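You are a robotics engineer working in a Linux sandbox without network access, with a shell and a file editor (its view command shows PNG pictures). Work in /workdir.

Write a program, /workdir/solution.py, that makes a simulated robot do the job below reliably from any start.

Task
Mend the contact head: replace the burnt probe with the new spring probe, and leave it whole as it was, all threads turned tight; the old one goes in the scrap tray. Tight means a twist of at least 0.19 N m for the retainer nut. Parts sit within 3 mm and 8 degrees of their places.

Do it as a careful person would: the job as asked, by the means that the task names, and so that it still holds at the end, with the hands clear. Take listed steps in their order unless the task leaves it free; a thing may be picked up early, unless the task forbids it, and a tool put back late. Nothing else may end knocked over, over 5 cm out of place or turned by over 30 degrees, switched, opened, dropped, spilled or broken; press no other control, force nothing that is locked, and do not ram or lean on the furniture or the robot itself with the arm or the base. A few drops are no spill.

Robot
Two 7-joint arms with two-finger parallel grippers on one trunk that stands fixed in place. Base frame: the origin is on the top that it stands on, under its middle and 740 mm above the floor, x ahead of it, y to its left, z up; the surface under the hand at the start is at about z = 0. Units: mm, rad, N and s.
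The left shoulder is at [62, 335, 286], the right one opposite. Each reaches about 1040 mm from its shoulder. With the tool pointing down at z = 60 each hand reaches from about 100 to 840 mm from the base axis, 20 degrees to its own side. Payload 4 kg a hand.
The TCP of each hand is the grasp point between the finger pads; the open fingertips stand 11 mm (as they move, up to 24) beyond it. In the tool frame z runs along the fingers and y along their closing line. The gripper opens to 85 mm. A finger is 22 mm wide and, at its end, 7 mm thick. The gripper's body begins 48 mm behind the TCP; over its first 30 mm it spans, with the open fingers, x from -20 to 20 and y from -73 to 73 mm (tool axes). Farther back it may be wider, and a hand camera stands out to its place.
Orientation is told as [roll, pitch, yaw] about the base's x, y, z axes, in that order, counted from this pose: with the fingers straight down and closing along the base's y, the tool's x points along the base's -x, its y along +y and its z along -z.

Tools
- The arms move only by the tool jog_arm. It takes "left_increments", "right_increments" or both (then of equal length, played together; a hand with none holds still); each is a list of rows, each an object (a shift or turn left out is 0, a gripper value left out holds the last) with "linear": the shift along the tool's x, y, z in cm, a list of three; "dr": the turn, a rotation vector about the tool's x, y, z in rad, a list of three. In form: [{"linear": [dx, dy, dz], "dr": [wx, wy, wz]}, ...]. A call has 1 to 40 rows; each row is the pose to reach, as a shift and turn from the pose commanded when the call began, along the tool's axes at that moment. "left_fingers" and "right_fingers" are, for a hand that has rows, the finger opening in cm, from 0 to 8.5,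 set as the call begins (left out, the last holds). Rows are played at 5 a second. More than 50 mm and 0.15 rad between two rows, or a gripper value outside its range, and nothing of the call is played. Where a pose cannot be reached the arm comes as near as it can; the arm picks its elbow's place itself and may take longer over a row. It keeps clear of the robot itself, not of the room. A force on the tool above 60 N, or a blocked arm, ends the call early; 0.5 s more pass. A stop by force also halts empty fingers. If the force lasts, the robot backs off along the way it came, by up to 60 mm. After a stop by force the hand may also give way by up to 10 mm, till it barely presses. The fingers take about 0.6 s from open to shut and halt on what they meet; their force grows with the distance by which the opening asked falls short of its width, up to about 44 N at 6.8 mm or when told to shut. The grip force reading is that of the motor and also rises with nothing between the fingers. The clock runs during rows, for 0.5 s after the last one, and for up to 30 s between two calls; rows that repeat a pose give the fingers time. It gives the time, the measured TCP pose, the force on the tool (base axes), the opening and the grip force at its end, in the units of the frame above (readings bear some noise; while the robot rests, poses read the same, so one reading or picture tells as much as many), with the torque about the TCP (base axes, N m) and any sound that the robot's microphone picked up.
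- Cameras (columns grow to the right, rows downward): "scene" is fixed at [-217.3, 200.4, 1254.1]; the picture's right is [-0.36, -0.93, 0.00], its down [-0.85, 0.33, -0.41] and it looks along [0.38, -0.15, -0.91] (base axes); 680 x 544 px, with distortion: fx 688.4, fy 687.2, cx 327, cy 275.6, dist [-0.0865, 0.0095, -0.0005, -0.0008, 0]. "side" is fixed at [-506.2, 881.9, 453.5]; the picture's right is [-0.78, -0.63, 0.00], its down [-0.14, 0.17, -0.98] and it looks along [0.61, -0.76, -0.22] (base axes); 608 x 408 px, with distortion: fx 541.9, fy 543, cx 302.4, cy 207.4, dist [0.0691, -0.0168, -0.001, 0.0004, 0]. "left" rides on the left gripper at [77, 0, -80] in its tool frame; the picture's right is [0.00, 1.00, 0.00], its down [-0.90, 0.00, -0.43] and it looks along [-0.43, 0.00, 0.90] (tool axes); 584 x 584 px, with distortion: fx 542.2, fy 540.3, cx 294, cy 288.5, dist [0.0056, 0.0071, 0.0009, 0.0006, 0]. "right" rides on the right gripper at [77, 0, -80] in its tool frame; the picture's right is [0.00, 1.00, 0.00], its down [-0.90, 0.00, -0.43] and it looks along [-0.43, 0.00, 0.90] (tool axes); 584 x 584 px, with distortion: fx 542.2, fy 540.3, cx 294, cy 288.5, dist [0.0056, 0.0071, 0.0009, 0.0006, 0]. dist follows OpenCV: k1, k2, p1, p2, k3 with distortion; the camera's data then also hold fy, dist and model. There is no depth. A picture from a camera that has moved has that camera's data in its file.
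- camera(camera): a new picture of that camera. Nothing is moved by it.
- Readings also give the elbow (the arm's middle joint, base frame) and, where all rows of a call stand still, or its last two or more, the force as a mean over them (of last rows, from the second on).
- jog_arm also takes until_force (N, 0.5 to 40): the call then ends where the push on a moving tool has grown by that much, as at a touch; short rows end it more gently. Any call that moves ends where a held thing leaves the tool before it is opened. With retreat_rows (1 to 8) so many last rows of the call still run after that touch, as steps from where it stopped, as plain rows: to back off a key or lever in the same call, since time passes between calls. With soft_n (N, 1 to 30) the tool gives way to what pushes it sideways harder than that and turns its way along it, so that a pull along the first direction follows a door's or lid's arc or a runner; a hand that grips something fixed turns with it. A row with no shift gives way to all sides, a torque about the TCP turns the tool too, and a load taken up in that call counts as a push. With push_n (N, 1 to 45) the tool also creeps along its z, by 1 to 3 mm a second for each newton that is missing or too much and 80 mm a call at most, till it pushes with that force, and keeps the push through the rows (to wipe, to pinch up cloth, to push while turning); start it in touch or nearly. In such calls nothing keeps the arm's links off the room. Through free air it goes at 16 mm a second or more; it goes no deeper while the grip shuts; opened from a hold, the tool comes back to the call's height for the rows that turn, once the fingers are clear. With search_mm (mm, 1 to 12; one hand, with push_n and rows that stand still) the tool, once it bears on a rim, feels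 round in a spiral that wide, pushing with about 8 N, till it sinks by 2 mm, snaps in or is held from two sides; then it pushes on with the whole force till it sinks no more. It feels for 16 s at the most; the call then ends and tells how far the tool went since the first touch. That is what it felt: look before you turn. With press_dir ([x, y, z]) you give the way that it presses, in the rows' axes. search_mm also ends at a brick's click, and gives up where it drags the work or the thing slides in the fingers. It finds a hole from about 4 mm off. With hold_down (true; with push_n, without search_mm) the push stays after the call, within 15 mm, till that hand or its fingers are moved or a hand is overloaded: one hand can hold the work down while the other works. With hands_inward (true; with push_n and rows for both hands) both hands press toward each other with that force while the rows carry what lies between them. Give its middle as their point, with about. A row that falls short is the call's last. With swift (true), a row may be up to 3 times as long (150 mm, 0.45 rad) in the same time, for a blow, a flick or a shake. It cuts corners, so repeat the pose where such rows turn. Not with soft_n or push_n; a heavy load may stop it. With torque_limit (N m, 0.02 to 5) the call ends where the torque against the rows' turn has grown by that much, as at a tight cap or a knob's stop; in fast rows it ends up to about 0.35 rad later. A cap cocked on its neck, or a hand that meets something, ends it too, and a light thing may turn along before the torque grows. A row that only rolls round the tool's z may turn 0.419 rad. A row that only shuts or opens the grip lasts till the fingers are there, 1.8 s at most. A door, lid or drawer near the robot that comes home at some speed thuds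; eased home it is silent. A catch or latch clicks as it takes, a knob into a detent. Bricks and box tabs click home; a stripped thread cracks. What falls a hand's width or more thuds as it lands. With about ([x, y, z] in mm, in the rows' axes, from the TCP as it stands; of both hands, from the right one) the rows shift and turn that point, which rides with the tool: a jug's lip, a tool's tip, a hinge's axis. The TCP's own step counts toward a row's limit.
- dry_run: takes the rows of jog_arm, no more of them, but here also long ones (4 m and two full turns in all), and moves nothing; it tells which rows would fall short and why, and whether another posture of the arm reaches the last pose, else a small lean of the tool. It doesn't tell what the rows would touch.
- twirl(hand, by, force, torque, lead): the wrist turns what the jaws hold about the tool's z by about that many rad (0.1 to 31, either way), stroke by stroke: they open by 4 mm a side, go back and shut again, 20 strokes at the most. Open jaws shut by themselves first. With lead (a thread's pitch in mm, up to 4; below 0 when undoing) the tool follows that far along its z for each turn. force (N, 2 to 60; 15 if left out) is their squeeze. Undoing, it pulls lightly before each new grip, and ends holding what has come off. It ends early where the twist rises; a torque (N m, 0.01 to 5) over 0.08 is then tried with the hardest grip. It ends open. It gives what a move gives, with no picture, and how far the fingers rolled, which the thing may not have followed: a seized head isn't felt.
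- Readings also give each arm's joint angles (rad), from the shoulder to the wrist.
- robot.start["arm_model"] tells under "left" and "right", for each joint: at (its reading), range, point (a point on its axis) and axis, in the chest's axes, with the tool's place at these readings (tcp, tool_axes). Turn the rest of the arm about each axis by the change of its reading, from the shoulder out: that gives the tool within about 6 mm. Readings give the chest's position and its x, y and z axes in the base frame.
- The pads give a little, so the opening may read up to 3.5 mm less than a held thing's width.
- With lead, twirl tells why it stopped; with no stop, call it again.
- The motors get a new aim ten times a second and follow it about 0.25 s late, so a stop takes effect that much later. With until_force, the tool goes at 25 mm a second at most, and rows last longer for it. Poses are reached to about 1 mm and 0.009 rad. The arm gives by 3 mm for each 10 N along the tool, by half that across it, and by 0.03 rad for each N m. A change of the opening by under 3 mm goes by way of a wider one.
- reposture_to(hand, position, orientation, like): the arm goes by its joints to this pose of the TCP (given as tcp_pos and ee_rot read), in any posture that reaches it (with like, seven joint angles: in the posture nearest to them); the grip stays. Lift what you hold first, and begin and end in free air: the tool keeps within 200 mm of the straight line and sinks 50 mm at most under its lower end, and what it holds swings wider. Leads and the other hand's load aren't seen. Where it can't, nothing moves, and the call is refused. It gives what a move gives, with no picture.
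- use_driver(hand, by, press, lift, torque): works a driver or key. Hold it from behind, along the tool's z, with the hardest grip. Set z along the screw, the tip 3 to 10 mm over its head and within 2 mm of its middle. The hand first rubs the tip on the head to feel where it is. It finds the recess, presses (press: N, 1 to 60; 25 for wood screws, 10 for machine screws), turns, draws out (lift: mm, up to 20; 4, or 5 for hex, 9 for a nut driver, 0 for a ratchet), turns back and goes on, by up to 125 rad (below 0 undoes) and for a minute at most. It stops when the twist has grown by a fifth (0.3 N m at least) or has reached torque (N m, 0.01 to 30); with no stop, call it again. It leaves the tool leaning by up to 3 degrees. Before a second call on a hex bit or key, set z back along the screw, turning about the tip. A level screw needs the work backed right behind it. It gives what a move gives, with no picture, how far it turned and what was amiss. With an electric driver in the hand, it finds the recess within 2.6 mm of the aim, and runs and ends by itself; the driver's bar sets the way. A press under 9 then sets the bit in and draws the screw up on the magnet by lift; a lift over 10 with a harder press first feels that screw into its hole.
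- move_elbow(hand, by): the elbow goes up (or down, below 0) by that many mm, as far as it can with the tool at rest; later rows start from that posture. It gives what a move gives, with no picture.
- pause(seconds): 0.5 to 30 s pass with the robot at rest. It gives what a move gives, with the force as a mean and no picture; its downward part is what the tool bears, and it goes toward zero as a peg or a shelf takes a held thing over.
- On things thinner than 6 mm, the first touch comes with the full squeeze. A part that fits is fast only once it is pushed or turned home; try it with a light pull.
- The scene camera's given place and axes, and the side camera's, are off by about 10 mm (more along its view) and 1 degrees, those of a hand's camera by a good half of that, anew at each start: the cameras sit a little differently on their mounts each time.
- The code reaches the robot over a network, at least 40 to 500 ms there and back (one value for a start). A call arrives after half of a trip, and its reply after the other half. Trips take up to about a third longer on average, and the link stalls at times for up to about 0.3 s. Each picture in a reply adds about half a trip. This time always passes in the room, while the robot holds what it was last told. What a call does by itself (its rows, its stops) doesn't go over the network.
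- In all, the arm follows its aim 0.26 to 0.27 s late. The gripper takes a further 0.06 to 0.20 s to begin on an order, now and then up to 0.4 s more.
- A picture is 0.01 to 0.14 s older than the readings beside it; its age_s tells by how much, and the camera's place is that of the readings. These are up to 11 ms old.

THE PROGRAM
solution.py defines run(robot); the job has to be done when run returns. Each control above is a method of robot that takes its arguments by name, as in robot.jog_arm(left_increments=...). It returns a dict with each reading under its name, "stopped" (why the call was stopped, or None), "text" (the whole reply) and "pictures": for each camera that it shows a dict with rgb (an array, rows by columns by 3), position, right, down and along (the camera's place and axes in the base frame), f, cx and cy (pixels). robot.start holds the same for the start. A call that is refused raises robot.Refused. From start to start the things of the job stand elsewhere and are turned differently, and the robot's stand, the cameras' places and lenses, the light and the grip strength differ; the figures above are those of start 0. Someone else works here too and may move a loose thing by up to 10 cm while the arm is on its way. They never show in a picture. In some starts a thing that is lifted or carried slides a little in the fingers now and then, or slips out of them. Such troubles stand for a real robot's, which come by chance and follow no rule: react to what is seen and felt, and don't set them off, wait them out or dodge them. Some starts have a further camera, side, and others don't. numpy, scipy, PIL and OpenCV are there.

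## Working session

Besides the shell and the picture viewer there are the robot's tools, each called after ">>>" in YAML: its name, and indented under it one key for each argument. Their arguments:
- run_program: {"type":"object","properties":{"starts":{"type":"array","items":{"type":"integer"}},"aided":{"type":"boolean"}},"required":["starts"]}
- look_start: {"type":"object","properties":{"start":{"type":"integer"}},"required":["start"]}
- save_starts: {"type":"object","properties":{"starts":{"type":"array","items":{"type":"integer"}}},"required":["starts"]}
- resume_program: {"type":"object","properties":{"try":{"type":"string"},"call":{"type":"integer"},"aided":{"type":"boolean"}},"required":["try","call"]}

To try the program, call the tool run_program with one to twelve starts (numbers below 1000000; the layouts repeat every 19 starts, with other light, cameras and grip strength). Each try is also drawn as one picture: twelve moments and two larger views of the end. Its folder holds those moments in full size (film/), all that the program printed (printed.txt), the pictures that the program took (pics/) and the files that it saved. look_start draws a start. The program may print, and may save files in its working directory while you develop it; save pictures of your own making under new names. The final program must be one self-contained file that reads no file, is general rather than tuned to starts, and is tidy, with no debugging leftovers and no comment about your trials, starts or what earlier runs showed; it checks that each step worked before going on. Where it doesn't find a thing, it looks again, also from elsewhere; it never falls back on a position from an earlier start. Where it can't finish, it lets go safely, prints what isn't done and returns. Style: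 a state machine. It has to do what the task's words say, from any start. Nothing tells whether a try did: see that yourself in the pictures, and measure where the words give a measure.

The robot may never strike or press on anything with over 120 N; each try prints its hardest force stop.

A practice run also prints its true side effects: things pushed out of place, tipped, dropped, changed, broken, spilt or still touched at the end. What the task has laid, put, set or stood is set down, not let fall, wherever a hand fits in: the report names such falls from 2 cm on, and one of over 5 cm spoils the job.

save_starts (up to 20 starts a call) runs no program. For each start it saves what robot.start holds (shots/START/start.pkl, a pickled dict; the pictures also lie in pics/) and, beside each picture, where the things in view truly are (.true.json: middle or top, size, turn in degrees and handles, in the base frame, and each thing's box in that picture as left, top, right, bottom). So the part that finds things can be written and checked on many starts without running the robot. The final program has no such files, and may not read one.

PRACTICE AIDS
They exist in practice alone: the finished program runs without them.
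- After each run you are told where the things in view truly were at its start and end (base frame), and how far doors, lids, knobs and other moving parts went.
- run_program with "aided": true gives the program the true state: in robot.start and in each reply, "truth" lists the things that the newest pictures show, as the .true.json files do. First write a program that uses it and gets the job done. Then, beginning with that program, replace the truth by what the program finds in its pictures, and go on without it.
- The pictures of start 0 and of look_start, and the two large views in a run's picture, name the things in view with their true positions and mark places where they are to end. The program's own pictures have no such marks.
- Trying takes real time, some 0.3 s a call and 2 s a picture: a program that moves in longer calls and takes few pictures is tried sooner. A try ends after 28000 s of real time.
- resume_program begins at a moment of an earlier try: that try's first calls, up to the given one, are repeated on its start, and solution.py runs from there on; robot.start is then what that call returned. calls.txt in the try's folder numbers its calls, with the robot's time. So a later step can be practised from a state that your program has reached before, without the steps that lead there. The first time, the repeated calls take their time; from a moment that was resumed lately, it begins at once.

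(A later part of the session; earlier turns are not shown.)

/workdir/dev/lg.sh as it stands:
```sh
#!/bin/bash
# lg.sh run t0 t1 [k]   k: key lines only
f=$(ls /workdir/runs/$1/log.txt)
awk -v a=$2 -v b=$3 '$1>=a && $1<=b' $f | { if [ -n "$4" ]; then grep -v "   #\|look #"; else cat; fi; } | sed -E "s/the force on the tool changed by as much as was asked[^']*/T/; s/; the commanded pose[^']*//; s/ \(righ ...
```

>>> run_program:
  starts: [97,98,99,100,101,102,103,104,105,106,107,108]
  aided: true

```text
start 97: the program ran to its end; ended at 1218 s after 460 calls; force stops 0; side effects: none; picture: runs/019_start97/film.png
truly, at the start (base frame, mm): spring probe middle [240.0, 32.0, 55.0], turned -90.0 degrees; spring probe middle [240.0, 6.0, 55.0], turned -90.0 degrees; spring probe middle [195.0, 231.0, 23.0], turned 65.0 degrees; spring probe middle [240.0, -72.0, 55.0], turned -90.0 degrees; probe retainer middle [240.0, -20.0, 67.0], turned -90.0 degrees; retainer nut middle [240.0, -20.0, 83.0], turned -90.0 degrees; probe guard middle [240.0, -20.0, 71.0], turned -90.0 degrees; burnt probe middle [240.0, -46.0, 55.0], turned -90.0 degrees; scrap tray top [260.0, -270.0, 4.0], turned -90.0 degrees; leaflet middle [468.0, -86.0, 133.0], turned -77.0 degrees; spares block middle [240.0, 190.0, 8.0], turned -90.0 degrees; scrap tray middle [260.0, -270.0, 15.0], turned -90.0 degrees
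truly, at the end (base frame, mm): spring probe middle [240.0, 32.0, 55.0], turned -90.0 degrees; spring probe middle [240.0, 6.0, 55.0], turned -90.0 degrees; spring probe middle [240.0, -46.0, 55.0], turned -26.0 degrees; spring probe middle [240.0, -72.0, 55.0], turned -90.0 degrees; probe retainer middle [240.0, -20.0, 67.0], turned -90.0 degrees; retainer nut middle [240.0, -20.0, 83.0], turned 138.0 degrees; probe guard middle [240.0, -20.0, 71.0], turned -90.0 degrees; burnt probe middle [260.0, -271.0, 27.0], turned -165.0 degrees; scrap tray top [260.0, -270.0, 4.0], turned -90.0 degrees; leaflet middle [468.0, -86.0, 133.0], turned -77.0 degrees; spares block middle [240.0, 190.0, 8.0], turned -90.0 degrees; scrap tray middle [260.0, -270.0, 15.0], turned -90.0 degrees
511 fit_new_probe dropped on purpose.
592 recover row 12 (right hand): the held thing left the tool.
868 fit_nut row 9 (right hand): the held thing left the tool.
end withdraw 1217.5 460 tumbles 2 nudges 0 cpu 91

start 98: the program ran to its end; ended at 1544 s after 590 calls; force stops 0; side effects: none; picture: runs/019_start98/film.png
truly, at the start (base frame, mm): spring probe middle [518.0, -10.0, 55.0], turned 0.0 degrees; spring probe middle [544.0, -10.0, 55.0], turned 0.0 degrees; spring probe middle [512.0, -69.0, 23.0], turned -168.0 degrees; spring probe middle [622.0, -10.0, 55.0], turned 0.0 degrees; probe retainer middle [570.0, -10.0, 67.0], turned 0.0 degrees; retainer nut middle [570.0, -10.0, 83.0], turned 0.0 degrees; probe guard middle [570.0, -10.0, 71.0], turned 0.0 degrees; burnt probe middle [596.0, -10.0, 55.0], turned 0.0 degrees; scrap tray top [820.0, 10.0, 4.0], turned 0.0 degrees; leaflet middle [537.0, 199.0, 133.0], turned 1.0 degrees; spares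 block middle [360.0, -10.0, 8.0], turned 0.0 degrees
truly, at the end (base frame, mm): spring probe middle [518.0, -10.0, 55.0], turned 0.0 degrees; spring probe middle [544.0, -10.0, 55.0], turned 0.0 degrees; spring probe middle [596.0, -10.0, 55.0], turned 102.0 degrees; spring probe middle [622.0, -10.0, 55.0], turned 0.0 degrees; probe retainer middle [569.0, -10.0, 67.0], turned 0.0 degrees; retainer nut middle [570.0, -10.0, 83.0], turned -136.0 degrees; probe guard middle [570.0, -10.0, 71.0], turned -1.0 degrees; burnt probe middle [806.0, 10.0, 27.0], turned 15.0 degrees; scrap tray top [820.0, 10.0, 4.0], turned 0.0 degrees; leaflet middle [537.0, 199.0, 133.0], turned 1.0 degrees; spares block middle [360.0, -10.0, 8.0], turned 0.0 degrees; scrap tray middle [820.0, 10.0, 15.0], turned 0.0 degrees
503 fit_retainer dropped on purpose.
613 fit_nut dropped on purpose.
759 recover the fingers did not close on the nut.
end withdraw 1544.2 590 tumbles 7 nudges 0 cpu 190

start 99: the program ran to its end; ended at 2066 s after 705 calls; force stops 0; side effects: none; picture: runs/019_start99/film.png
truly, at the start (base frame, mm): spring probe middle [518.0, -10.0, 55.0], turned 0.0 degrees; spring probe middle [544.0, -10.0, 55.0], turned 0.0 degrees; spring probe middle [442.0, -47.0, 23.0], turned -100.0 degrees; spring probe middle [622.0, -10.0, 55.0], turned 0.0 degrees; probe retainer middle [570.0, -10.0, 67.0], turned 0.0 degrees; retainer nut middle [570.0, -10.0, 83.0], turned 0.0 degrees; probe guard middle [570.0, -10.0, 71.0], turned 0.0 degrees; burnt probe middle [596.0, -10.0, 55.0], turned 0.0 degrees; scrap tray top [820.0, 10.0, 4.0], turned 0.0 degrees; spares block middle [360.0, -10.0, 8.0], turned 0.0 degrees; leaflet middle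 [683.0, 230.0, 133.0], turned 6.0 degrees
truly, at the end (base frame, mm): spring probe middle [518.0, -10.0, 55.0], turned 0.0 degrees; spring probe middle [544.0, -10.0, 55.0], turned 0.0 degrees; spring probe middle [596.0, -10.0, 55.0], turned -133.0 degrees; spring probe middle [622.0, -10.0, 55.0], turned 0.0 degrees; probe retainer middle [571.0, -10.0, 67.0], turned 0.0 degrees; retainer nut middle [570.0, -10.0, 83.0], turned 6.0 degrees; probe guard middle [570.0, -10.0, 71.0], turned 0.0 degrees; burnt probe middle [820.0, 11.0, 27.0], turned -90.0 degrees; scrap tray top [820.0, 10.0, 4.0], turned 0.0 degrees; leaflet middle [683.0, 230.0, 133.0], turned 6.0 degrees; scrap tray middle [820.0, 10.0, 15.0], turned 0.0 degrees; spares block middle [360.0, -10.0, 8.0], turned 0.0 degrees
342 remove_nut dropped on purpose.
611 scrap_burnt_probe dropped on purpose.
786 recover row 6 (right hand): the held thing left the tool.
1015 scrap_burnt_probe row 11 (right hand): the held thing left the tool.
1089 recover the fingers did not close on the burnt probe.
1272 recover row 1 (right hand): the held thing left the tool.
1519 scrap_burnt_probe the scrap tray is not to be seen.
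end withdraw 2066.1 705 tumbles 7 nudges 0 cpu 239

start 100: the program ran to its end; ended at 1346 s after 466 calls; force stops 0; side effects: none; picture: runs/019_start100/film.png
truly, at the start (base frame, mm): spring probe middle [351.0, -198.0, 23.0], turned -26.0 degrees; probe retainer middle [290.0, -233.0, 67.0], turned -45.0 degrees; retainer nut middle [290.0, -233.0, 83.0], turned -45.0 degrees; probe guard middle [290.0, -233.0, 71.0], turned -45.0 degrees; scrap tray top [481.0, -396.0, 4.0], turned -45.0 degrees; leaflet middle [504.0, -53.0, 133.0], turned -41.0 degrees; scrap tray middle [481.0, -396.0, 15.0], turned -45.0 degrees
truly, at the end (base frame, mm): spring probe middle [253.0, -197.0, 55.0], turned -45.0 degrees; spring probe middle [271.0, -215.0, 55.0], turned -45.0 degrees; spring probe middle [308.0, -251.0, 55.0], turned -92.0 degrees; spring probe middle [327.0, -270.0, 55.0], turned -45.0 degrees; probe retainer middle [290.0, -233.0, 67.0], turned -45.0 degrees; retainer nut middle [290.0, -233.0, 83.0], turned 176.0 degrees; probe guard middle [290.0, -233.0, 71.0], turned -45.0 degrees; burnt probe middle [481.0, -396.0, 27.0], turned -15.0 degrees; scrap tray top [481.0, -396.0, 4.0], turned -45.0 degrees; spares block middle [141.0, -85.0, 8.0], turned -45.0 degrees; leaflet middle [504.0, -53.0, 133.0], turned -41.0 degrees; scrap tray middle [481.0, -396.0, 15.0], turned -45.0 degrees
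110 remove_guard row 13 (right hand): the held thing left the tool.
448 remove_retainer dropped on purpose.
789 fit_retainer dropped on purpose.
970 fit_nut the nut is not where it should be.
end withdraw 1345.3 466 tumbles 2 nudges 1 cpu 106

start 101: the program ran to its end; ended at 1639 s after 623 calls; force stops 0; side effects: none; picture: runs/019_start101/film.png
truly, at the start (base frame, mm): spring probe middle [418.0, -10.0, 55.0], turned 0.0 degrees; spring probe middle [444.0, -10.0, 55.0], turned 0.0 degrees; spring probe middle [499.0, 47.0, 23.0], turned 144.0 degrees; spring probe middle [522.0, -10.0, 55.0], turned 0.0 degrees; probe retainer middle [470.0, -10.0, 67.0], turned 0.0 degrees; retainer nut middle [470.0, -10.0, 83.0], turned 0.0 degrees; probe guard middle [470.0, -10.0, 71.0], turned 0.0 degrees; burnt probe middle [496.0, -10.0, 55.0], turned 0.0 degrees; scrap tray top [720.0, 10.0, 4.0], turned 0.0 degrees; leaflet middle [596.0, 232.0, 133.0], turned 17.0 degrees; spares block middle [260.0, -10.0, 8.0], turned 0.0 degrees; scrap tray middle [720.0, 10.0, 15.0], turned 0.0 degrees
truly, at the end (base frame, mm): spring probe middle [418.0, -10.0, 55.0], turned 0.0 degrees; spring probe middle [444.0, -10.0, 55.0], turned 0.0 degrees; spring probe middle [496.0, -10.0, 55.0], turned 84.0 degrees; spring probe middle [522.0, -10.0, 55.0], turned 0.0 degrees; probe retainer middle [470.0, -11.0, 67.0], turned 0.0 degrees; retainer nut middle [470.0, -10.0, 83.0], turned -171.0 degrees; probe guard middle [470.0, -10.0, 71.0], turned -180.0 degrees; burnt probe middle [683.0, 8.0, 27.0], turned 24.0 degrees; scrap tray top [720.0, 10.0, 4.0], turned 0.0 degrees; leaflet middle [596.0, 232.0, 133.0], turned 17.0 degrees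; scrap tray middle [720.0, 10.0, 15.0], turned 0.0 degrees; spares block middle [260.0, -10.0, 8.0], turned 0.0 degrees
97 remove_guard dropped on purpose.
303 recover row 23 (right hand): the held thing left the tool.
382 recover the fingers did not close on the guard.
477 recover the guard did not come to rest where it should.
488 recover the guard did not come to rest where it should.
883 scrap_burnt_probe dropped on purpose.
1281 fit_guard row 12 (right hand): the held thing left the tool.
end withdraw 1638.8 623 tumbles 6 nudges 0 cpu 205

start 102: the program ran to its end; ended at 1728 s after 677 calls; force stops 0; side effects: none; picture: runs/019_start102/film.png
truly, at the start (base frame, mm): spring probe middle [240.0, 132.0, 55.0], turned -90.0 degrees; spring probe middle [310.0, 0.0, 23.0], turned -88.0 degrees; probe retainer middle [240.0, 80.0, 67.0], turned -90.0 degrees; retainer nut middle [240.0, 80.0, 83.0], turned -90.0 degrees; probe guard middle [240.0, 80.0, 71.0], turned -90.0 degrees; scrap tray top [260.0, -170.0, 4.0], turned -90.0 degrees; leaflet middle [561.0, 195.0, 133.0], turned -89.0 degrees; scrap tray middle [260.0, -170.0, 15.0], turned -90.0 degrees; spares block middle [240.0, 290.0, 8.0], turned -90.0 degrees
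truly, at the end (base frame, mm): spring probe middle [240.0, 132.0, 55.0], turned -90.0 degrees; spring probe middle [240.0, 106.0, 55.0], turned -90.0 degrees; spring probe middle [240.0, 54.0, 55.0], turned 156.0 degrees; spring probe middle [240.0, 28.0, 55.0], turned -90.0 degrees; probe retainer middle [240.0, 80.0, 67.0], turned -90.0 degrees; retainer nut middle [240.0, 80.0, 83.0], turned 84.0 degrees; probe guard middle [240.0, 80.0, 71.0], turned -90.0 degrees; burnt probe middle [259.0, -171.0, 27.0], turned 111.0 degrees; scrap tray top [260.0, -170.0, 4.0], turned -90.0 degrees; spares block middle [240.0, 290.0, 8.0], turned -90.0 degrees; leaflet middle [561.0, 195.0, 133.0], turned -89.0 degrees; scrap tray middle [260.0, -170.0, 15.0], turned -90.0 degrees
408 scrap_burnt_probe dropped on purpose.
690 fit_new_probe dropped on purpose.
1269 fit_guard row 12 (right hand): the held thing left the tool.
end withdraw 1727.7 677 tumbles 8 nudges 0 cpu 233

start 103: the program ran to its end; ended at 1034 s after 372 calls; force stops 0; side effects: none; picture: runs/019_start103/film.png
truly, at the start (base frame, mm): spring probe middle [240.0, 106.0, 55.0], turned -90.0 degrees; spring probe middle [59.0, 159.0, 23.0], turned -160.0 degrees; spring probe middle [240.0, 28.0, 55.0], turned -90.0 degrees; probe retainer middle [240.0, 80.0, 67.0], turned -90.0 degrees; retainer nut middle [240.0, 80.0, 83.0], turned -90.0 degrees; probe guard middle [240.0, 80.0, 71.0], turned -90.0 degrees; burnt probe middle [240.0, 54.0, 55.0], turned -90.0 degrees; scrap tray top [260.0, -170.0, 4.0], turned -90.0 degrees; leaflet middle [511.0, -33.0, 133.0], turned -79.0 degrees; spares block middle [240.0, 290.0, 8.0], turned -90.0 degrees; scrap tray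 middle [260.0, -170.0, 15.0], turned -90.0 degrees
truly, at the end (base frame, mm): spring probe middle [240.0, 132.0, 55.0], turned -90.0 degrees; spring probe middle [240.0, 106.0, 55.0], turned -90.0 degrees; spring probe middle [240.0, 54.0, 55.0], turned 169.0 degrees; spring probe middle [240.0, 28.0, 55.0], turned -90.0 degrees; probe retainer middle [240.0, 80.0, 67.0], turned -90.0 degrees; retainer nut middle [240.0, 80.0, 83.0], turned 135.0 degrees; probe guard middle [240.0, 80.0, 71.0], turned -90.0 degrees; burnt probe middle [259.0, -171.0, 27.0], turned -135.0 degrees; scrap tray top [260.0, -170.0, 4.0], turned -90.0 degrees; spares block middle [240.0, 290.0, 8.0], turned -90.0 degrees; leaflet middle [511.0, -33.0, 133.0], turned -79.0 degrees; scrap tray middle [260.0, -170.0, 15.0], turned -90.0 degrees
384 remove_retainer dropped on purpose.
632 fit_retainer dropped on purpose.
end withdraw 1034.0 372 tumbles 1 nudges 0 cpu 59

start 104: the program ran to its end; ended at 1086 s after 403 calls; force stops 0; side effects: ch nut on the floor; picture: runs/019_start104/film.png
truly, at the start (base frame, mm): spring probe middle [418.0, -10.0, 55.0], turned 0.0 degrees; spring probe middle [444.0, -10.0, 55.0], turned 0.0 degrees; spring probe middle [219.0, -92.0, 23.0], turned 57.0 degrees; spring probe middle [522.0, -10.0, 55.0], turned 0.0 degrees; probe retainer middle [470.0, -10.0, 67.0], turned 0.0 degrees; retainer nut middle [470.0, -10.0, 83.0], turned 0.0 degrees; probe guard middle [470.0, -10.0, 71.0], turned 0.0 degrees; burnt probe middle [496.0, -10.0, 55.0], turned 0.0 degrees; scrap tray top [720.0, 10.0, 4.0], turned 0.0 degrees; leaflet middle [445.0, 209.0, 133.0], turned -1.0 degrees; spares block middle [260.0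, -10.0, 8.0], turned 0.0 degrees
truly, at the end (base frame, mm): spring probe middle [418.0, -10.0, 55.0], turned 0.0 degrees; spring probe middle [444.0, -10.0, 55.0], turned 0.0 degrees; spring probe middle [219.0, -92.0, 23.0], turned 57.0 degrees; spring probe middle [522.0, -10.0, 55.0], turned 0.0 degrees; probe retainer middle [470.0, -10.0, 67.0], turned 0.0 degrees; retainer nut middle [415.0, -1150.0, -728.0], turned -74.0 degrees; probe guard middle [543.0, -136.0, 31.0], turned 0.0 degrees; burnt probe middle [496.0, -10.0, 55.0], turned 0.0 degrees; scrap tray top [720.0, 10.0, 4.0], turned 0.0 degrees
318 remove_nut dropped on purpose.
544 recover the nut is not to be seen.
808 recover the nut is not to be seen.
1079 recover the nut is not to be seen.
1085 give_up Not done: remove nut, remove retainer, find burnt probe, scrap burnt probe, fit new probe, fit retainer, fit n
end give_up 1085.7 403 tumbles 0 nudges 0 cpu 216

start 105: the program ran to its end; ended at 1062 s after 357 calls; force stops 0; side effects: none; picture: runs/019_start105/film.png
truly, at the start (base frame, mm): spring probe middle [290.0, 82.0, 55.0], turned -90.0 degrees; spring probe middle [230.0, 187.0, 23.0], turned -124.0 degrees; probe retainer middle [290.0, 30.0, 67.0], turned -90.0 degrees; retainer nut middle [290.0, 30.0, 83.0], turned -90.0 degrees; probe guard middle [290.0, 30.0, 71.0], turned -90.0 degrees; leaflet middle [597.0, 101.0, 133.0], turned -92.0 degrees; scrap tray middle [310.0, -220.0, 15.0], turned -90.0 degrees; spares block middle [290.0, 240.0, 8.0], turned -90.0 degrees
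truly, at the end (base frame, mm): spring probe middle [290.0, 82.0, 55.0], turned -90.0 degrees; spring probe middle [290.0, 56.0, 55.0], turned -90.0 degrees; spring probe middle [291.0, 5.0, 55.0], turned -15.0 degrees; spring probe middle [290.0, -22.0, 55.0], turned -90.0 degrees; probe retainer middle [290.0, 30.0, 67.0], turned -90.0 degrees; retainer nut middle [290.0, 30.0, 83.0], turned 59.0 degrees; probe guard middle [290.0, 30.0, 71.0], turned -90.0 degrees; spares block middle [290.0, 240.0, 8.0], turned -90.0 degrees; leaflet middle [597.0, 101.0, 133.0], turned -92.0 degrees; scrap tray middle [310.0, -220.0, 15.0], turned -90.0 degrees
370 remove_retainer dropped on purpose.
493 fit_new_probe dropped on purpose.
561 recover the new probe has left the fingers.
end withdraw 1062.0 357 tumbles 2 nudges 0 cpu 79

start 106: the program ran to its end; ended at 2562 s after 967 calls; force stops 0; side effects: none; picture: runs/019_start106/film.png
truly, at the start (base frame, mm): spring probe middle [240.0, 32.0, 55.0], turned -90.0 degrees; spring probe middle [131.0, 234.0, 23.0], turned -112.0 degrees; probe retainer middle [240.0, -20.0, 67.0], turned -90.0 degrees; retainer nut middle [240.0, -20.0, 83.0], turned -90.0 degrees; probe guard middle [240.0, -20.0, 71.0], turned -90.0 degrees; scrap tray top [260.0, -270.0, 4.0], turned -90.0 degrees; leaflet middle [488.0, -105.0, 133.0], turned -104.0 degrees; spares block middle [240.0, 190.0, 8.0], turned -90.0 degrees; scrap tray middle [260.0, -270.0, 15.0], turned -90.0 degrees
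truly, at the end (base frame, mm): spring probe middle [240.0, 32.0, 55.0], turned -90.0 degrees; spring probe middle [240.0, 6.0, 55.0], turned -90.0 degrees; spring probe middle [240.0, -46.0, 55.0], turned -22.0 degrees; spring probe middle [240.0, -72.0, 55.0], turned -90.0 degrees; probe retainer middle [241.0, -20.0, 67.0], turned -90.0 degrees; retainer nut middle [240.0, -20.0, 83.0], turned 71.0 degrees; probe guard middle [240.0, -20.0, 71.0], turned -90.0 degrees; burnt probe middle [260.0, -270.0, 27.0], turned 171.0 degrees; scrap tray top [260.0, -270.0, 4.0], turned -90.0 degrees; spares block middle [240.0, 190.0, 8.0], turned -90.0 degrees; leaflet middle [488.0, -105.0, 133.0], turned -104.0 degrees; scrap tray middle [260.0, -270.0, 15.0], turned -90.0 degrees
373 remove_retainer dropped on purpose.
532 scrap_burnt_probe dropped on purpose.
683 scrap_burnt_probe there is no clear way for the hand.
740 scrap_burnt_probe there is no clear way for the hand.
797 scrap_burnt_probe there is no clear way for the hand.
977 scrap_burnt_probe there is no clear way for the hand.
1022 scrap_burnt_probe there is no clear way for the hand.
1066 scrap_burnt_probe there is no clear way for the hand.
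1340 scrap_burnt_probe there is no clear way for the hand.
1397 scrap_burnt_probe there is no clear way for the hand.
1454 scrap_burnt_probe there is no clear way for the hand.
1570 scrap_burnt_probe there is no clear way for the hand.
1627 scrap_burnt_probe there is no clear way for the hand.
1685 scrap_burnt_probe there is no clear way for the hand.
end withdraw 2562.4 967 tumbles 8 nudges 4 cpu 411

start 107: the program ran to its end; ended at 1419 s after 532 calls; force stops 0; side effects: none; picture: runs/019_start107/film.png
truly, at the start (base frame, mm): spring probe middle [290.0, 82.0, 55.0], turned -90.0 degrees; spring probe middle [290.0, 56.0, 55.0], turned -90.0 degrees; spring probe middle [213.0, 268.0, 23.0], turned 100.0 degrees; spring probe middle [290.0, -22.0, 55.0], turned -90.0 degrees; probe retainer middle [290.0, 30.0, 67.0], turned -90.0 degrees; retainer nut middle [290.0, 30.0, 83.0], turned -90.0 degrees; probe guard middle [290.0, 30.0, 71.0], turned -90.0 degrees; burnt probe middle [290.0, 4.0, 55.0], turned -90.0 degrees; scrap tray top [310.0, -220.0, 4.0], turned -90.0 degrees; leaflet middle [511.0, -78.0, 133.0], turned -98.0 degrees; scrap tray middle [310.0, -220.0, 15.0], turned -90.0 degrees; spares block middle [290.0, 240.0, 8.0], turned -90.0 degrees
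truly, at the end (base frame, mm): spring probe middle [290.0, 82.0, 55.0], turned -90.0 degrees; spring probe middle [290.0, 56.0, 55.0], turned -90.0 degrees; spring probe middle [290.0, 4.0, 55.0], turned 96.0 degrees; spring probe middle [290.0, -22.0, 55.0], turned -90.0 degrees; probe retainer middle [290.0, 30.0, 67.0], turned -90.0 degrees; retainer nut middle [290.0, 30.0, 83.0], turned 18.0 degrees; probe guard middle [290.0, 30.0, 71.0], turned -90.0 degrees; burnt probe middle [310.0, -220.0, 27.0], turned -52.0 degrees; scrap tray top [310.0, -220.0, 4.0], turned -90.0 degrees; spares block middle [290.0, 240.0, 8.0], turned -90.0 degrees; leaflet middle [511.0, -78.0, 133.0], turned -98.0 degrees; scrap tray middle [310.0, -220.0, 15.0], turned -90.0 degrees
95 remove_guard dropped on purpose.
451 scrap_burnt_probe dropped on purpose.
773 fit_new_probe row 15 (right hand): the held thing left the tool.
844 recover row 17 (right hand): the held thing left the tool.
end withdraw 1419.3 532 tumbles 5 nudges 0 cpu 177

start 108: the program ran to its end; ended at 2127 s after 728 calls; force stops 1, the hardest at 60 N; side effects: none; picture: runs/019_start108/film.png
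truly, at the start (base frame, mm): spring probe middle [190.0, 82.0, 55.0], turned -90.0 degrees; spring probe middle [190.0, 56.0, 55.0], turned -90.0 degrees; spring probe middle [286.0, 175.0, 23.0], turned -156.0 degrees; probe retainer middle [190.0, 30.0, 67.0], turned -90.0 degrees; retainer nut middle [190.0, 30.0, 83.0], turned -90.0 degrees; probe guard middle [190.0, 30.0, 71.0], turned -90.0 degrees; burnt probe middle [190.0, 4.0, 55.0], turned -90.0 degrees; scrap tray top [210.0, -220.0, 4.0], turned -90.0 degrees; leaflet middle [479.0, -21.0, 133.0], turned -89.0 degrees; scrap tray middle [210.0, -220.0, 15.0], turned -90.0 degrees; spares block middle [190.0, 240.0, 8.0], turned -90.0 degrees
truly, at the end (base frame, mm): spring probe middle [190.0, 82.0, 55.0], turned -90.0 degrees; spring probe middle [190.0, 56.0, 55.0], turned -90.0 degrees; probe retainer middle [190.0, 30.0, 67.0], turned -90.0 degrees; retainer nut middle [190.0, 30.0, 83.0], turned 44.0 degrees; probe guard middle [-67.0, 92.0, 20.0], turned -101.0 degrees; burnt probe middle [209.0, -221.0, 27.0], turned -135.0 degrees; scrap tray top [210.0, -220.0, 4.0], turned -90.0 degrees; spares block middle [190.0, 240.0, 8.0], turned -90.0 degrees
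627 fit_nut dropped on purpose.
924 fit_guard dropped on purpose.
1318 recover row 7 (right hand): the force on the tool passed its limit at 60 N (the readings are from after the stop).
1352 recover there is no clear way for the hand.
1475 recover there is no clear way for the hand.
1528 recover there is no clear way for the hand.
1580 recover there is no clear way for the hand.
1631 recover there is no clear way for the hand.
1684 recover there is no clear way for the hand.
1736 recover there is no clear way for the hand.
1788 recover there is no clear way for the hand.
1840 recover there is no clear way for the hand.
1893 recover there is no clear way for the hand.
1947 recover there is no clear way for the hand.
2000 recover there is no clear way for the hand.
2052 recover there is no clear way for the hand.
2104 recover there is no clear way for the hand.
2127 give_up Not done: fit guard, withdraw
end give_up 2127.3 728 tumbles 4 nudges 1 cpu 405
```

```bash
cd /workdir; dev/lg.sh 019_start108 915 1480 k | grep -v "match" | cut -c1-190; dev/lg.sh 019_start108 1290 1352 | cut -c1-200
```

```text
 923.5 DROP guard at [277.5 25.5 153.9]
 924.8 PRINT fit_guard Trouble: dropped on purpose.
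 924.8 STATE recover (share 1.00)
 942.7 feel_top 91.49999999999999
 955.3 feel_top 91.10000000000001
 986.4 LOCATE guard ok ([327.6, -8.2, 20.0], 97, 90) TRUE ([330.0, -9.0, 20.0], -81.0, 90, [0.0, 40.0])
1023.9 feel_top 39.599999999999994
1023.9 TUMBLE guard
1023.9 pinches (466, array([[318.66, 64.1 , 23.05, 1.71, -0.66]]), np.float64(84.0))
1070.1 TUMBLED True ([245.2, 354.7, 73.0], 23, 90)
1093.5 LOCATE guard ok ([246.8, 356.8, 73.0], -160, 90) TRUE ([247.0, 357.0, 73.0], -128.0, 90, [0.0, 146.0])
1093.5 TUMBLE guard
1093.5 pinches (86, array([[234.55, 342.93, 131.45, 0.85, 0.81]]), np.float64(62.0))
1152.5 TUMBLED True ([8.7, 157.8, 31.0], 3, 0)
1188.0 LOCATE guard ok ([8.3, 158.3, 31.0], 2, 0) TRUE ([9.0, 158.0, 31.0], -177.0, 180, [0.0, 62.0])
1225.2 feel_top 29.89999999999999
1225.2 TUMBLE guard
1225.2 pinches (189, array([[ 74.39, 161.11, 46.45, 0.05, -0.84]]), np.float64(62.0))
1278.0 TUMBLED True ([-115.2, 175.2, 73.0], -178, 90)
1305.0 REFUSED reposture_to it found no way there; nothing moved
1305.0 NO WAY [-267.34 54.28 339. 3.9 -0.15]
1305.0 LOCATE guard ok ([-142.9, 175.2, 20.0], 179, 90) TRUE ([-115.0, 175.0, 73.0], 2.0, 90, [0.0, 146.0])
1305.0 NO WAY [-142.95 182.66 156.2 2.88 0. ]
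1305.0 NO WAY [-142.95 182.66 156.2 1.31 0. ]
1305.0 NO WAY [-142.95 182.66 156.2 -0.26 0. ]
1305.0 NO WAY [-153.13 185.34 158.58 2.88 -0.45]
1318.5 feel_top RAISED
1318.5 PRINT recover Trouble: the right arm was stopped: stopped in row 7: the force on the tool passed its limit at 60 N (the readings are from after the stop)
1318.5 STATE recover (share 0.72)
1352.0 REFUSED reposture_to it found no way there; nothing moved
1352.0 NO WAY [-259.63 53.3 339. 3.89 -0.15]
1352.0 LOCATE guard ok ([-115.2, 175.2, 73.0], -176, 90) TRUE ([-116.0, 175.0, 73.0], -82.0, 90, [0.0, 146.0])
1352.0 TUMBLE guard
1352.0 pinches (123, array([[-140.18, 173.4 , 99.46, 3.21, -0.85]]), np.float64(62.0))
1352.0 NO WAY [-140.18 173.4 169.46 3.21 -0.85]
1352.0 NO WAY [-144.73 173.07 118.68 3.21 -0.8 ]
1352.0 NO WAY [-146.29 172.95 144.57 3.21 -0.81]
1352.0 NO WAY [-149.02 172.76 132.39 3.21 -0.87]
1352.0 NO WAY [-148.86 172.77 202.68 3.21 -0.82]
1352.0 NO WAY [-149.38 172.73 206.12 3.21 -0.81]
1352.0 TUMBLED RAISED ([-115.2, 175.2, 73.0], -176, 90)
1352.0 PRINT recover Trouble: there is no clear way for the hand.
1352.0 STATE recover (share 1.00)
1397.3 REFUSED reposture_to it found no way there; nothing moved
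1397.3 NO WAY [-266.58 51.92 339. 3.9 -0.15]
1397.3 REFUSED reposture_to it found no way there; nothing moved
1397.3 NO WAY [-300.45 101.65 339. 3.55 -0.15]
1397.3 LOCATE guard ok ([-143.1, 174.7, 20.0], -179, 90) TRUE ([-116.0, 175.0, 73.0], -82.0, 90, [0.0, 146.0])
1397.3 NO WAY [-142.04 183.68 156.2 2.85 0. ]
1397.3 NO WAY [-142.04 183.68 156.2 1.28 0. ]
1397.3 NO WAY [-142.04 183.68 156.2 -0.29 0. ]
1397.3 NO WAY [-142.04 183.68 156.2 4.42 0. ]
1397.3 NO WAY [-152.13 186.68 158.58 2.85 -0.45]
1416.5 feel_top 146.6245592478417
1416.5 NUDGE guard
1442.5 NUDGED True
1475.9 LOCATE guard ok ([-70.5, 93.8, 20.0], -105, 90) TRUE ([-67.0, 92.0, 20.0], -101.0, 90, [0.0, 40.0])
1475.9 NO WAY [-73.14 95.02 156.2 2.76 0. ]
1475.9 NO WAY [-73.14 95.02 156.2 1.19 0. ]
1475.9 NO WAY [-73.14 95.02 156.2 4.33 0. ]
1475.9 NO WAY [-73.14 95.02 156.2 5.9 0. ]
1475.9 NO WAY [-82.89 98.98 158.58 2.76 -0.45]
1475.9 NO WAY [-63.39 91.07 158.58 2.76 0.45]
1475.9 feel_top RAISED
1475.9 PRINT recover Trouble: there is no clear way for the hand.
1475.9 STATE recover (share 0.98)
1291.7 #419 {n: 26, fingers: 8.5} [-55.0, 176.2, 214.8] [-0. -0.15] w 85.2 q [ 0.59 0.56 -1.39] 
1293.2 #420 move_elbow {by: 200} [-55.0, 176.3, 214.8] [-0. -0.15] w 85.2 q [ 0.56 0.38 -1.47] [OOR: row 1]
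1294.5 look #422 [-55. 176.2 214.7 -0. -0.15]
1300.7 #423 {n: 23, fingers: 8.5} [-113.8, 156.7, 271.8] [2.6 0.44] w 85.2 q [ 0.36 -0.34 0.98] 
1302.1 look #425 [-113.8 156.7 271.8 2.6 0.44]
1305.0 #426 {n: 4} [-113.5, 155.2, 331.2] [2.6 0.44] w 85.2 q [ 0.3 -0.34 0.92] 
1305.0 REFUSED reposture_to it found no way there; nothing moved
1305.0 NO WAY [-267.34 54.28 339. 3.9 -0.15]
1305.0 match guard 3 ([-142.9, 175.2, 20.0], -1, 90) 0.72
1305.0 LOCATE guard ok ([-142.9, 175.2, 20.0], 179, 90) TRUE ([-115.0, 175.0, 73.0], 2.0, 90, [0.0, 146.0])
1305.0 NO WAY [-142.95 182.66 156.2 2.88 0. ]
1305.0 NO WAY [-142.95 182.66 156.2 1.31 0. ]
1305.0 NO WAY [-142.95 182.66 156.2 -0.26 0. ]
1305.0 NO WAY [-153.13 185.34 158.58 2.88 -0.45]
1318.5 #428 {n: 7, fingers: 0.0} [-131.9, 177.5, 172.4] [2.86 0.45] w 0.0 F [0.3, -1.2, 2.6] q [ 0.6 -0.41 1.28] [stops so far: 1, the hardest at 60 N, stopped in row 7: the force on the tool passed i
1318.5 feel_top RAISED
1318.5 PRINT recover Trouble: the right arm was stopped: stopped in row 7: the force on the tool passed its limit at 60 N (the readings are from after the stop)
1318.5 STATE recover (share 0.72)
1319.7 #429 pause {seconds: 0.5} [-131.9, 177.5, 172.4] [2.86 0.45] w 0.0 q [ 0.6 -0.41 1.28] [stops so far: 1, the hardest at 60 N]
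1321.4 #430 {n: 1, fingers: 0.8} [-131.0, 177.5, 173.1] [2.85 0.45] w 8.1 F [2.0, 0.9, 1.9] q [ 0.6 -0.41 1.28] [stops so far: 1, the hardest at 60 N]
1322.8 #431 pause {seconds: 0.5} [-131.0, 177.4, 173.0] [2.85 0.45] w 8.1 F [0.7, 0.1, 2.3] q [ 0.6 -0.41 1.28] [stops so far: 1, the hardest at 60 N]
1324.4 #432 {n: 4} [-131.4, 177.7, 219.4] [2.86 0.45] w 8.1 q [ 0.54 -0.41 1.24] [stops so far: 1, the hardest at 60 N]
1326.5 #433 {n: 6, fingers: 8.5} [-116.6, 152.2, 320.9] [2.45 0.44] w 85.1 q [ 0.27 -0.3 0.75] [stops so far: 1, the hardest at 60 N]
1327.8 #434 pause {seconds: 0.5} [-116.6, 152.3, 320.7] [2.45 0.44] w 85.1 q [ 0.27 -0.3 0.75] [stops so far: 1, the hardest at 60 N]
1327.8 look #435 [-116.6 152.3 320.7 2.45 0.44]
1327.8 match guard 1 ([-134.2, 172.1, 20.0], -178, 90) 0.65
1335.2 #436 {n: 22, fingers: 8.5} [-45.6, 171.1, 214.7] [-0.01 -0.15] w 85.1 q [ 0.55 0.26 -1.51] [stops so far: 1, the hardest at 60 N]
1336.5 #437 pause {seconds: 0.5} [-45.6, 171.1, 214.6] [-0.01 -0.15] w 85.1 q [ 0.55 0.26 -1.51] [stops so far: 1, the hardest at 60 N]
1336.5 look #438 [-45.6 171.1 214.6 -0.01 -0.15]
1340.4 #439 {n: 12, fingers: 8.5} [-111.0, 256.8, 214.8] [ 1.29 -0.16] w 85.1 q [ 0.94 -0.06 -0.55] [stops so far: 1, the hardest at 60 N]
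1341.8 #440 pause {seconds: 0.5} [-110.9, 256.8, 214.9] [ 1.29 -0.16] w 85.1 q [ 0.94 -0.06 -0.55] [stops so far: 1, the hardest at 60 N]
1341.8 look #441 [-110.9 256.8 214.9 1.29 -0.16]
1346.1 #442 {n: 14, fingers: 8.5} [-105.1, 153.0, 271.9] [2.59 0.43] w 85.1 q [ 0.38 -0.58 0.87] [stops so far: 1, the hardest at 60 N]
1347.9 #443 move_elbow {by: 200} [-105.2, 152.9, 271.8] [2.59 0.43] w 85.1 q [ 0.34 -0.27 1.02] [OOR: row 1, stops so far: 1, the hardest at 60 N]
1349.2 #444 pause {seconds: 0.5} [-105.2, 153.0, 271.7] [2.59 0.43] w 85.1 q [ 0.34 -0.27 1.02] [stops so far: 1, the hardest at 60 N]
1349.2 look #445 [-105.2 153. 271.7 2.59 0.43]
1352.0 #446 {n: 4} [-105.3, 153.7, 330.9] [2.59 0.43] w 85.1 q [ 0.29 -0.28 0.95] [stops so far: 1, the hardest at 60 N]
1352.0 REFUSED reposture_to it found no way there; nothing moved
1352.0 NO WAY [-259.63 53.3 339. 3.89 -0.15]
1352.0 match guard 4 ([-115.2, 175.2, 73.0], -176, 90) 1.0
1352.0 LOCATE guard ok ([-115.2, 175.2, 73.0], -176, 90) TRUE ([-116.0, 175.0, 73.0], -82.0, 90, [0.0, 146.0])
1352.0 TUMBLE guard
1352.0 pinches (123, array([[-140.18, 173.4 , 99.46, 3.21, -0.85]]), np.float64(62.0))
1352.0 NO WAY [-140.18 173.4 169.46 3.21 -0.85]
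1352.0 NO WAY [-144.73 173.07 118.68 3.21 -0.8 ]
1352.0 NO WAY [-146.29 172.95 144.57 3.21 -0.81]
1352.0 NO WAY [-149.02 172.76 132.39 3.21 -0.87]
1352.0 NO WAY [-148.86 172.77 202.68 3.21 -0.82]
1352.0 NO WAY [-149.38 172.73 206.12 3.21 -0.81]
1352.0 TUMBLED RAISED ([-115.2, 175.2, 73.0], -176, 90)
1352.0 PRINT recover Trouble: there is no clear way for the hand.
1352.0 STATE recover (share 1.00)
```

View /workdir/runs/019_start108/film.png

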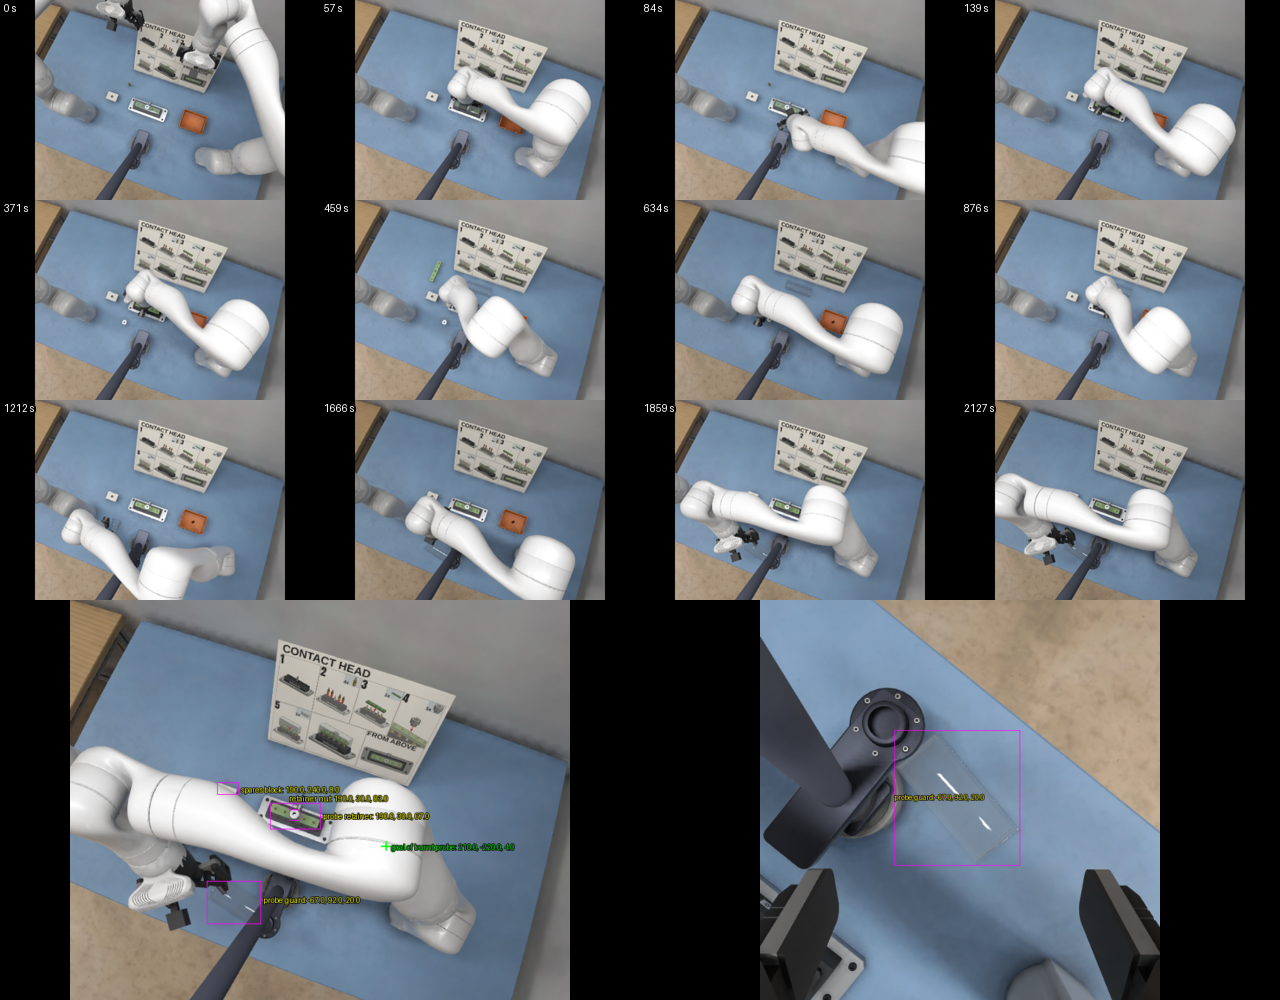

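```bash
cd /workdir; dev/lg.sh 019_start106 530 1000 k | grep -v "match\|spot" | cut -c1-170 | head -40; echo; dev/lg.sh 019_start99 1290 1600 k | grep -v "match" | cut -c1-170 | head -30; echo; dev/lg.sh 019_start104 305 330 | cut -c1-200
```

```text
 531.1 DROP burnt probe at [ 253.4 -177.1 114.7]
 532.2 PRINT scrap_burnt_probe Trouble: dropped on purpose.
 532.2 STATE recover (share 1.00)
 580.3 LOCATE burnt probe ok ([271.3, -171.0, 6.0], -159, 90) TRUE ([271.0, -171.0, 6.0], 140.0, 90, [0.0, 13.0])
 580.3 TUMBLE burnt probe
 580.3 pinches (177, array([[ 276.49, -164.76, 27.58, 0.87, -0.67]]), np.float64(34.0))
 636.0 TUMBLED True ([438.4, 268.1, 23.0], -175, 0)
 664.5 LOCATE burnt probe ok ([438.2, 268.1, 23.0], -78, 0) TRUE ([438.0, 268.0, 23.0], 179.0, 0, [0.0, 46.0])
 664.5 STATE scrap_burnt_probe (share 0.63)
 683.8 NO WAY [434.8 269.2 113.4 2.83 -0.2 ]
 683.8 NO WAY [434.62 268.27 113.4 3.09 -0.2 ]
 683.8 NO WAY [434.7 267.33 113.4 3.35 -0.2 ]
 683.8 NO WAY [440.66 265.4 113.4 -0.84 -0.2 ]
 683.8 NO WAY [439.88 264.87 113.4 -1.1 -0.2 ]
 683.8 NO WAY [441.27 266.12 113.4 -0.57 -0.2 ]
 683.8 PRINT scrap_burnt_probe Trouble: there is no clear way for the hand.
 683.8 STATE recover (share 1.00)
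 720.9 LOCATE burnt probe ok ([438.6, 268.3, 23.0], -123, 0) TRUE ([438.0, 268.0, 23.0], 179.0, 0, [0.0, 46.0])
 720.9 STATE scrap_burnt_probe (share 0.63)
 740.3 NO WAY [435.14 269.43 113.4 2.82 -0.2 ]
 740.3 NO WAY [434.96 268.5 113.4 3.08 -0.2 ]
 740.3 NO WAY [435.03 267.56 113.4 3.34 -0.2 ]
 740.3 NO WAY [440.97 265.58 113.4 -0.85 -0.2 ]
 740.3 NO WAY [435.34 266.67 113.4 3.6 -0.2 ]
 740.3 NO WAY [440.19 265.05 113.4 -1.11 -0.2 ]
 740.3 PRINT scrap_burnt_probe Trouble: there is no clear way for the hand.
 740.3 STATE recover (share 1.00)
 777.1 LOCATE burnt probe ok ([438.7, 268.0, 23.0], 23, 0) TRUE ([438.0, 268.0, 23.0], 179.0, 0, [0.0, 46.0])
 777.1 STATE scrap_burnt_probe (share 0.64)
 797.2 NO WAY [435.12 268.47 113.4 3.02 -0.2 ]
 797.2 NO WAY [435.36 269.38 113.4 2.76 -0.2 ]
 797.2 NO WAY [435.13 267.53 113.4 3.28 -0.2 ]
 797.2 NO WAY [435.38 266.62 113.4 3.54 -0.2 ]
 797.2 NO WAY [440.93 265.17 113.4 5.37 -0.2 ]
 797.2 NO WAY [441.59 265.85 113.4 5.64 -0.2 ]
 797.2 PRINT scrap_burnt_probe Trouble: there is no clear way for the hand.
 797.2 STATE recover (share 1.00)
 834.3 LOCATE burnt probe ok ([438.6, 268.3, 23.0], 80, 0) TRUE ([438.0, 268.0, 23.0], 179.0, 0, [0.0, 46.0])
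 834.3 NUDGE burnt probe
 862.7 NUDGED True

1314.8 LOCATE burnt probe ok ([640.5, -267.0, 6.0], -40, 90) TRUE ([641.0, -267.0, 6.0], -101.0, 90, [-1.0, 13.0])
1314.8 TUMBLE burnt probe
1314.8 pinches (79, array([[ 629.59, -264.8 , 26.79, 2.94, -0.77]]), np.float64(34.0))
1372.1 TUMBLED True ([750.2, -172.7, 23.0], -101, 0)
1413.0 LOCATE burnt probe ok ([750.3, -173.0, 23.0], 85, 0) TRUE ([750.0, -173.0, 23.0], -120.0, 0, [0.0, 46.0])
1413.0 STATE scrap_burnt_probe (share 0.49)
1429.7 spot scrap tray False [819.19 10.11 0. -0.01] score 0.11 share 0.00 TRUE None
1438.9 spot scrap tray False [819.19 10.11 0. -0.01] score 0.22 share 0.00 TRUE None
1444.8 spot scrap tray False [819.19 10.11 0. -0.01] score 0.00 share 0.00 TRUE None
1450.4 spot scrap tray False [819.19 10.11 0. -0.01] score 0.00 share 0.00 TRUE None
1457.4 spot scrap tray False [819.19 10.11 0. -0.01] score 0.18 share 0.00 TRUE None
1464.2 spot scrap tray False [819.19 10.11 0. -0.01] score 0.21 share 0.00 TRUE None
1480.1 spot scrap tray False [819.19 10.11 0. -0.01] score 0.02 share 0.00 TRUE None
1491.2 spot scrap tray False [819.19 10.11 0. -0.01] score 0.22 share 0.00 TRUE None
1491.2 NO WAY [200.64 215.65 328.76 1.32 0.44]
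1491.2 NO WAY [218.25 215.37 328.76 1.82 0.44]
1491.2 NO WAY [185.32 224.34 328.76 0.82 0.44]
1500.6 spot scrap tray False [819.19 10.11 0. -0.01] score 0.29 share 0.00 TRUE None
1511.9 spot scrap tray False [819.19 10.11 0. -0.01] score 0.03 share 0.00 TRUE None
1519.5 spot scrap tray False [819.19 10.11 0. -0.01] score 0.21 share 0.00 TRUE None
1519.5 PRINT scrap_burnt_probe Trouble: the scrap tray is not to be seen.
1519.5 STATE recover (share 0.00)
1562.1 LOCATE burnt probe ok ([750.8, -173.1, 23.0], -137, 0) TRUE ([750.0, -173.0, 23.0], -120.0, 0, [0.0, 46.0])
1562.1 STATE scrap_burnt_probe (share 0.50)
1578.2 spot scrap tray True [819.79 10.06 0. -0.14] score 0.97 share 1.00 TRUE ([820.0, 10.0, 15.0], 0.0, 0, [0.0, 30.0])
1584.8 confirm burnt probe ok ([750.5, -172.5, 23.0], -95, 0) share 0.82 TRUE ([750.0, -173.0, 23.0], -120.0, 0, [0.0, 46.0])

 309.1 #72 twirl {by: -31, force: 25, lead: -1.25} [470.0, -10.6, 117.2] [-2.11 0. ] w 23.3 q [ 0.91 -0.98 2.91] [fingers rolled: -6.283, strokes: 3, stopped: it has come off its thread and is still h
 310.0 #73 {n: 1, fingers: 0.0} [469.9, -10.6, 117.0] [-2.11 0. ] w 23.3 q [ 0.92 -0.98 2.91] 
 312.5 #75 {n: 4, uf: 20} [469.7, -10.7, 124.4] [-2.11 0. ] IN[ 0.5 -0.4 0.7] tilt 0 w 23.3 q [ 0.9 -0.98 2.92] 
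 314.0 #76 {n: 4} [469.2, -9.3, 138.1] [-2.11 0. ] IN[0.3 0.4 0.4] tilt 0 w 23.3 q [ 0.89 -0.99 2.93] 
 314.0 NO WAY [ 686.36 -136.13 83.2 0.25 0. ]
 314.0 NO WAY [ 686.35 -154.13 83.2 0.25 0. ]
 317.7 #77 {n: 1} [469.0, -10.5, 178.7] [-2.11 0. ] IN[ 0.9 -0.3 0. ] tilt 0 w 23.3 q [ 0.84 -1.03 2.96] 
 317.7 DROP nut at [469. -10.5 178.7]
 318.9 #78 {n: 2, fingers: 5.33} [467.5, -10.9, 252.0] [-2.11 0. ] IN[ 306.7 -104.8 205.5] tilt 87 w 53.3 q [ 0.76 -1.07 3.03] 
 318.9 PRINT remove_nut Trouble: dropped on purpose.
 318.9 STATE recover (share 1.00)
 320.1 #79 pause {seconds: 0.5} [467.5, -11.2, 251.4] [-2.11 0. ] w 53.3 q [ 0.76 -1.07 3.03] [heard: thud, thud]
 321.1 #80 {n: 1, fingers: 6.13} [467.6, -11.2, 251.3] [-2.11 0. ] w 61.0 q [ 0.76 -1.07 3.03] 
 323.8 #82 {n: 4} [469.3, -11.8, 332.0] [-2.11 0. ] w 61.0 q [ 0.74 -1.18 3.06] 
```

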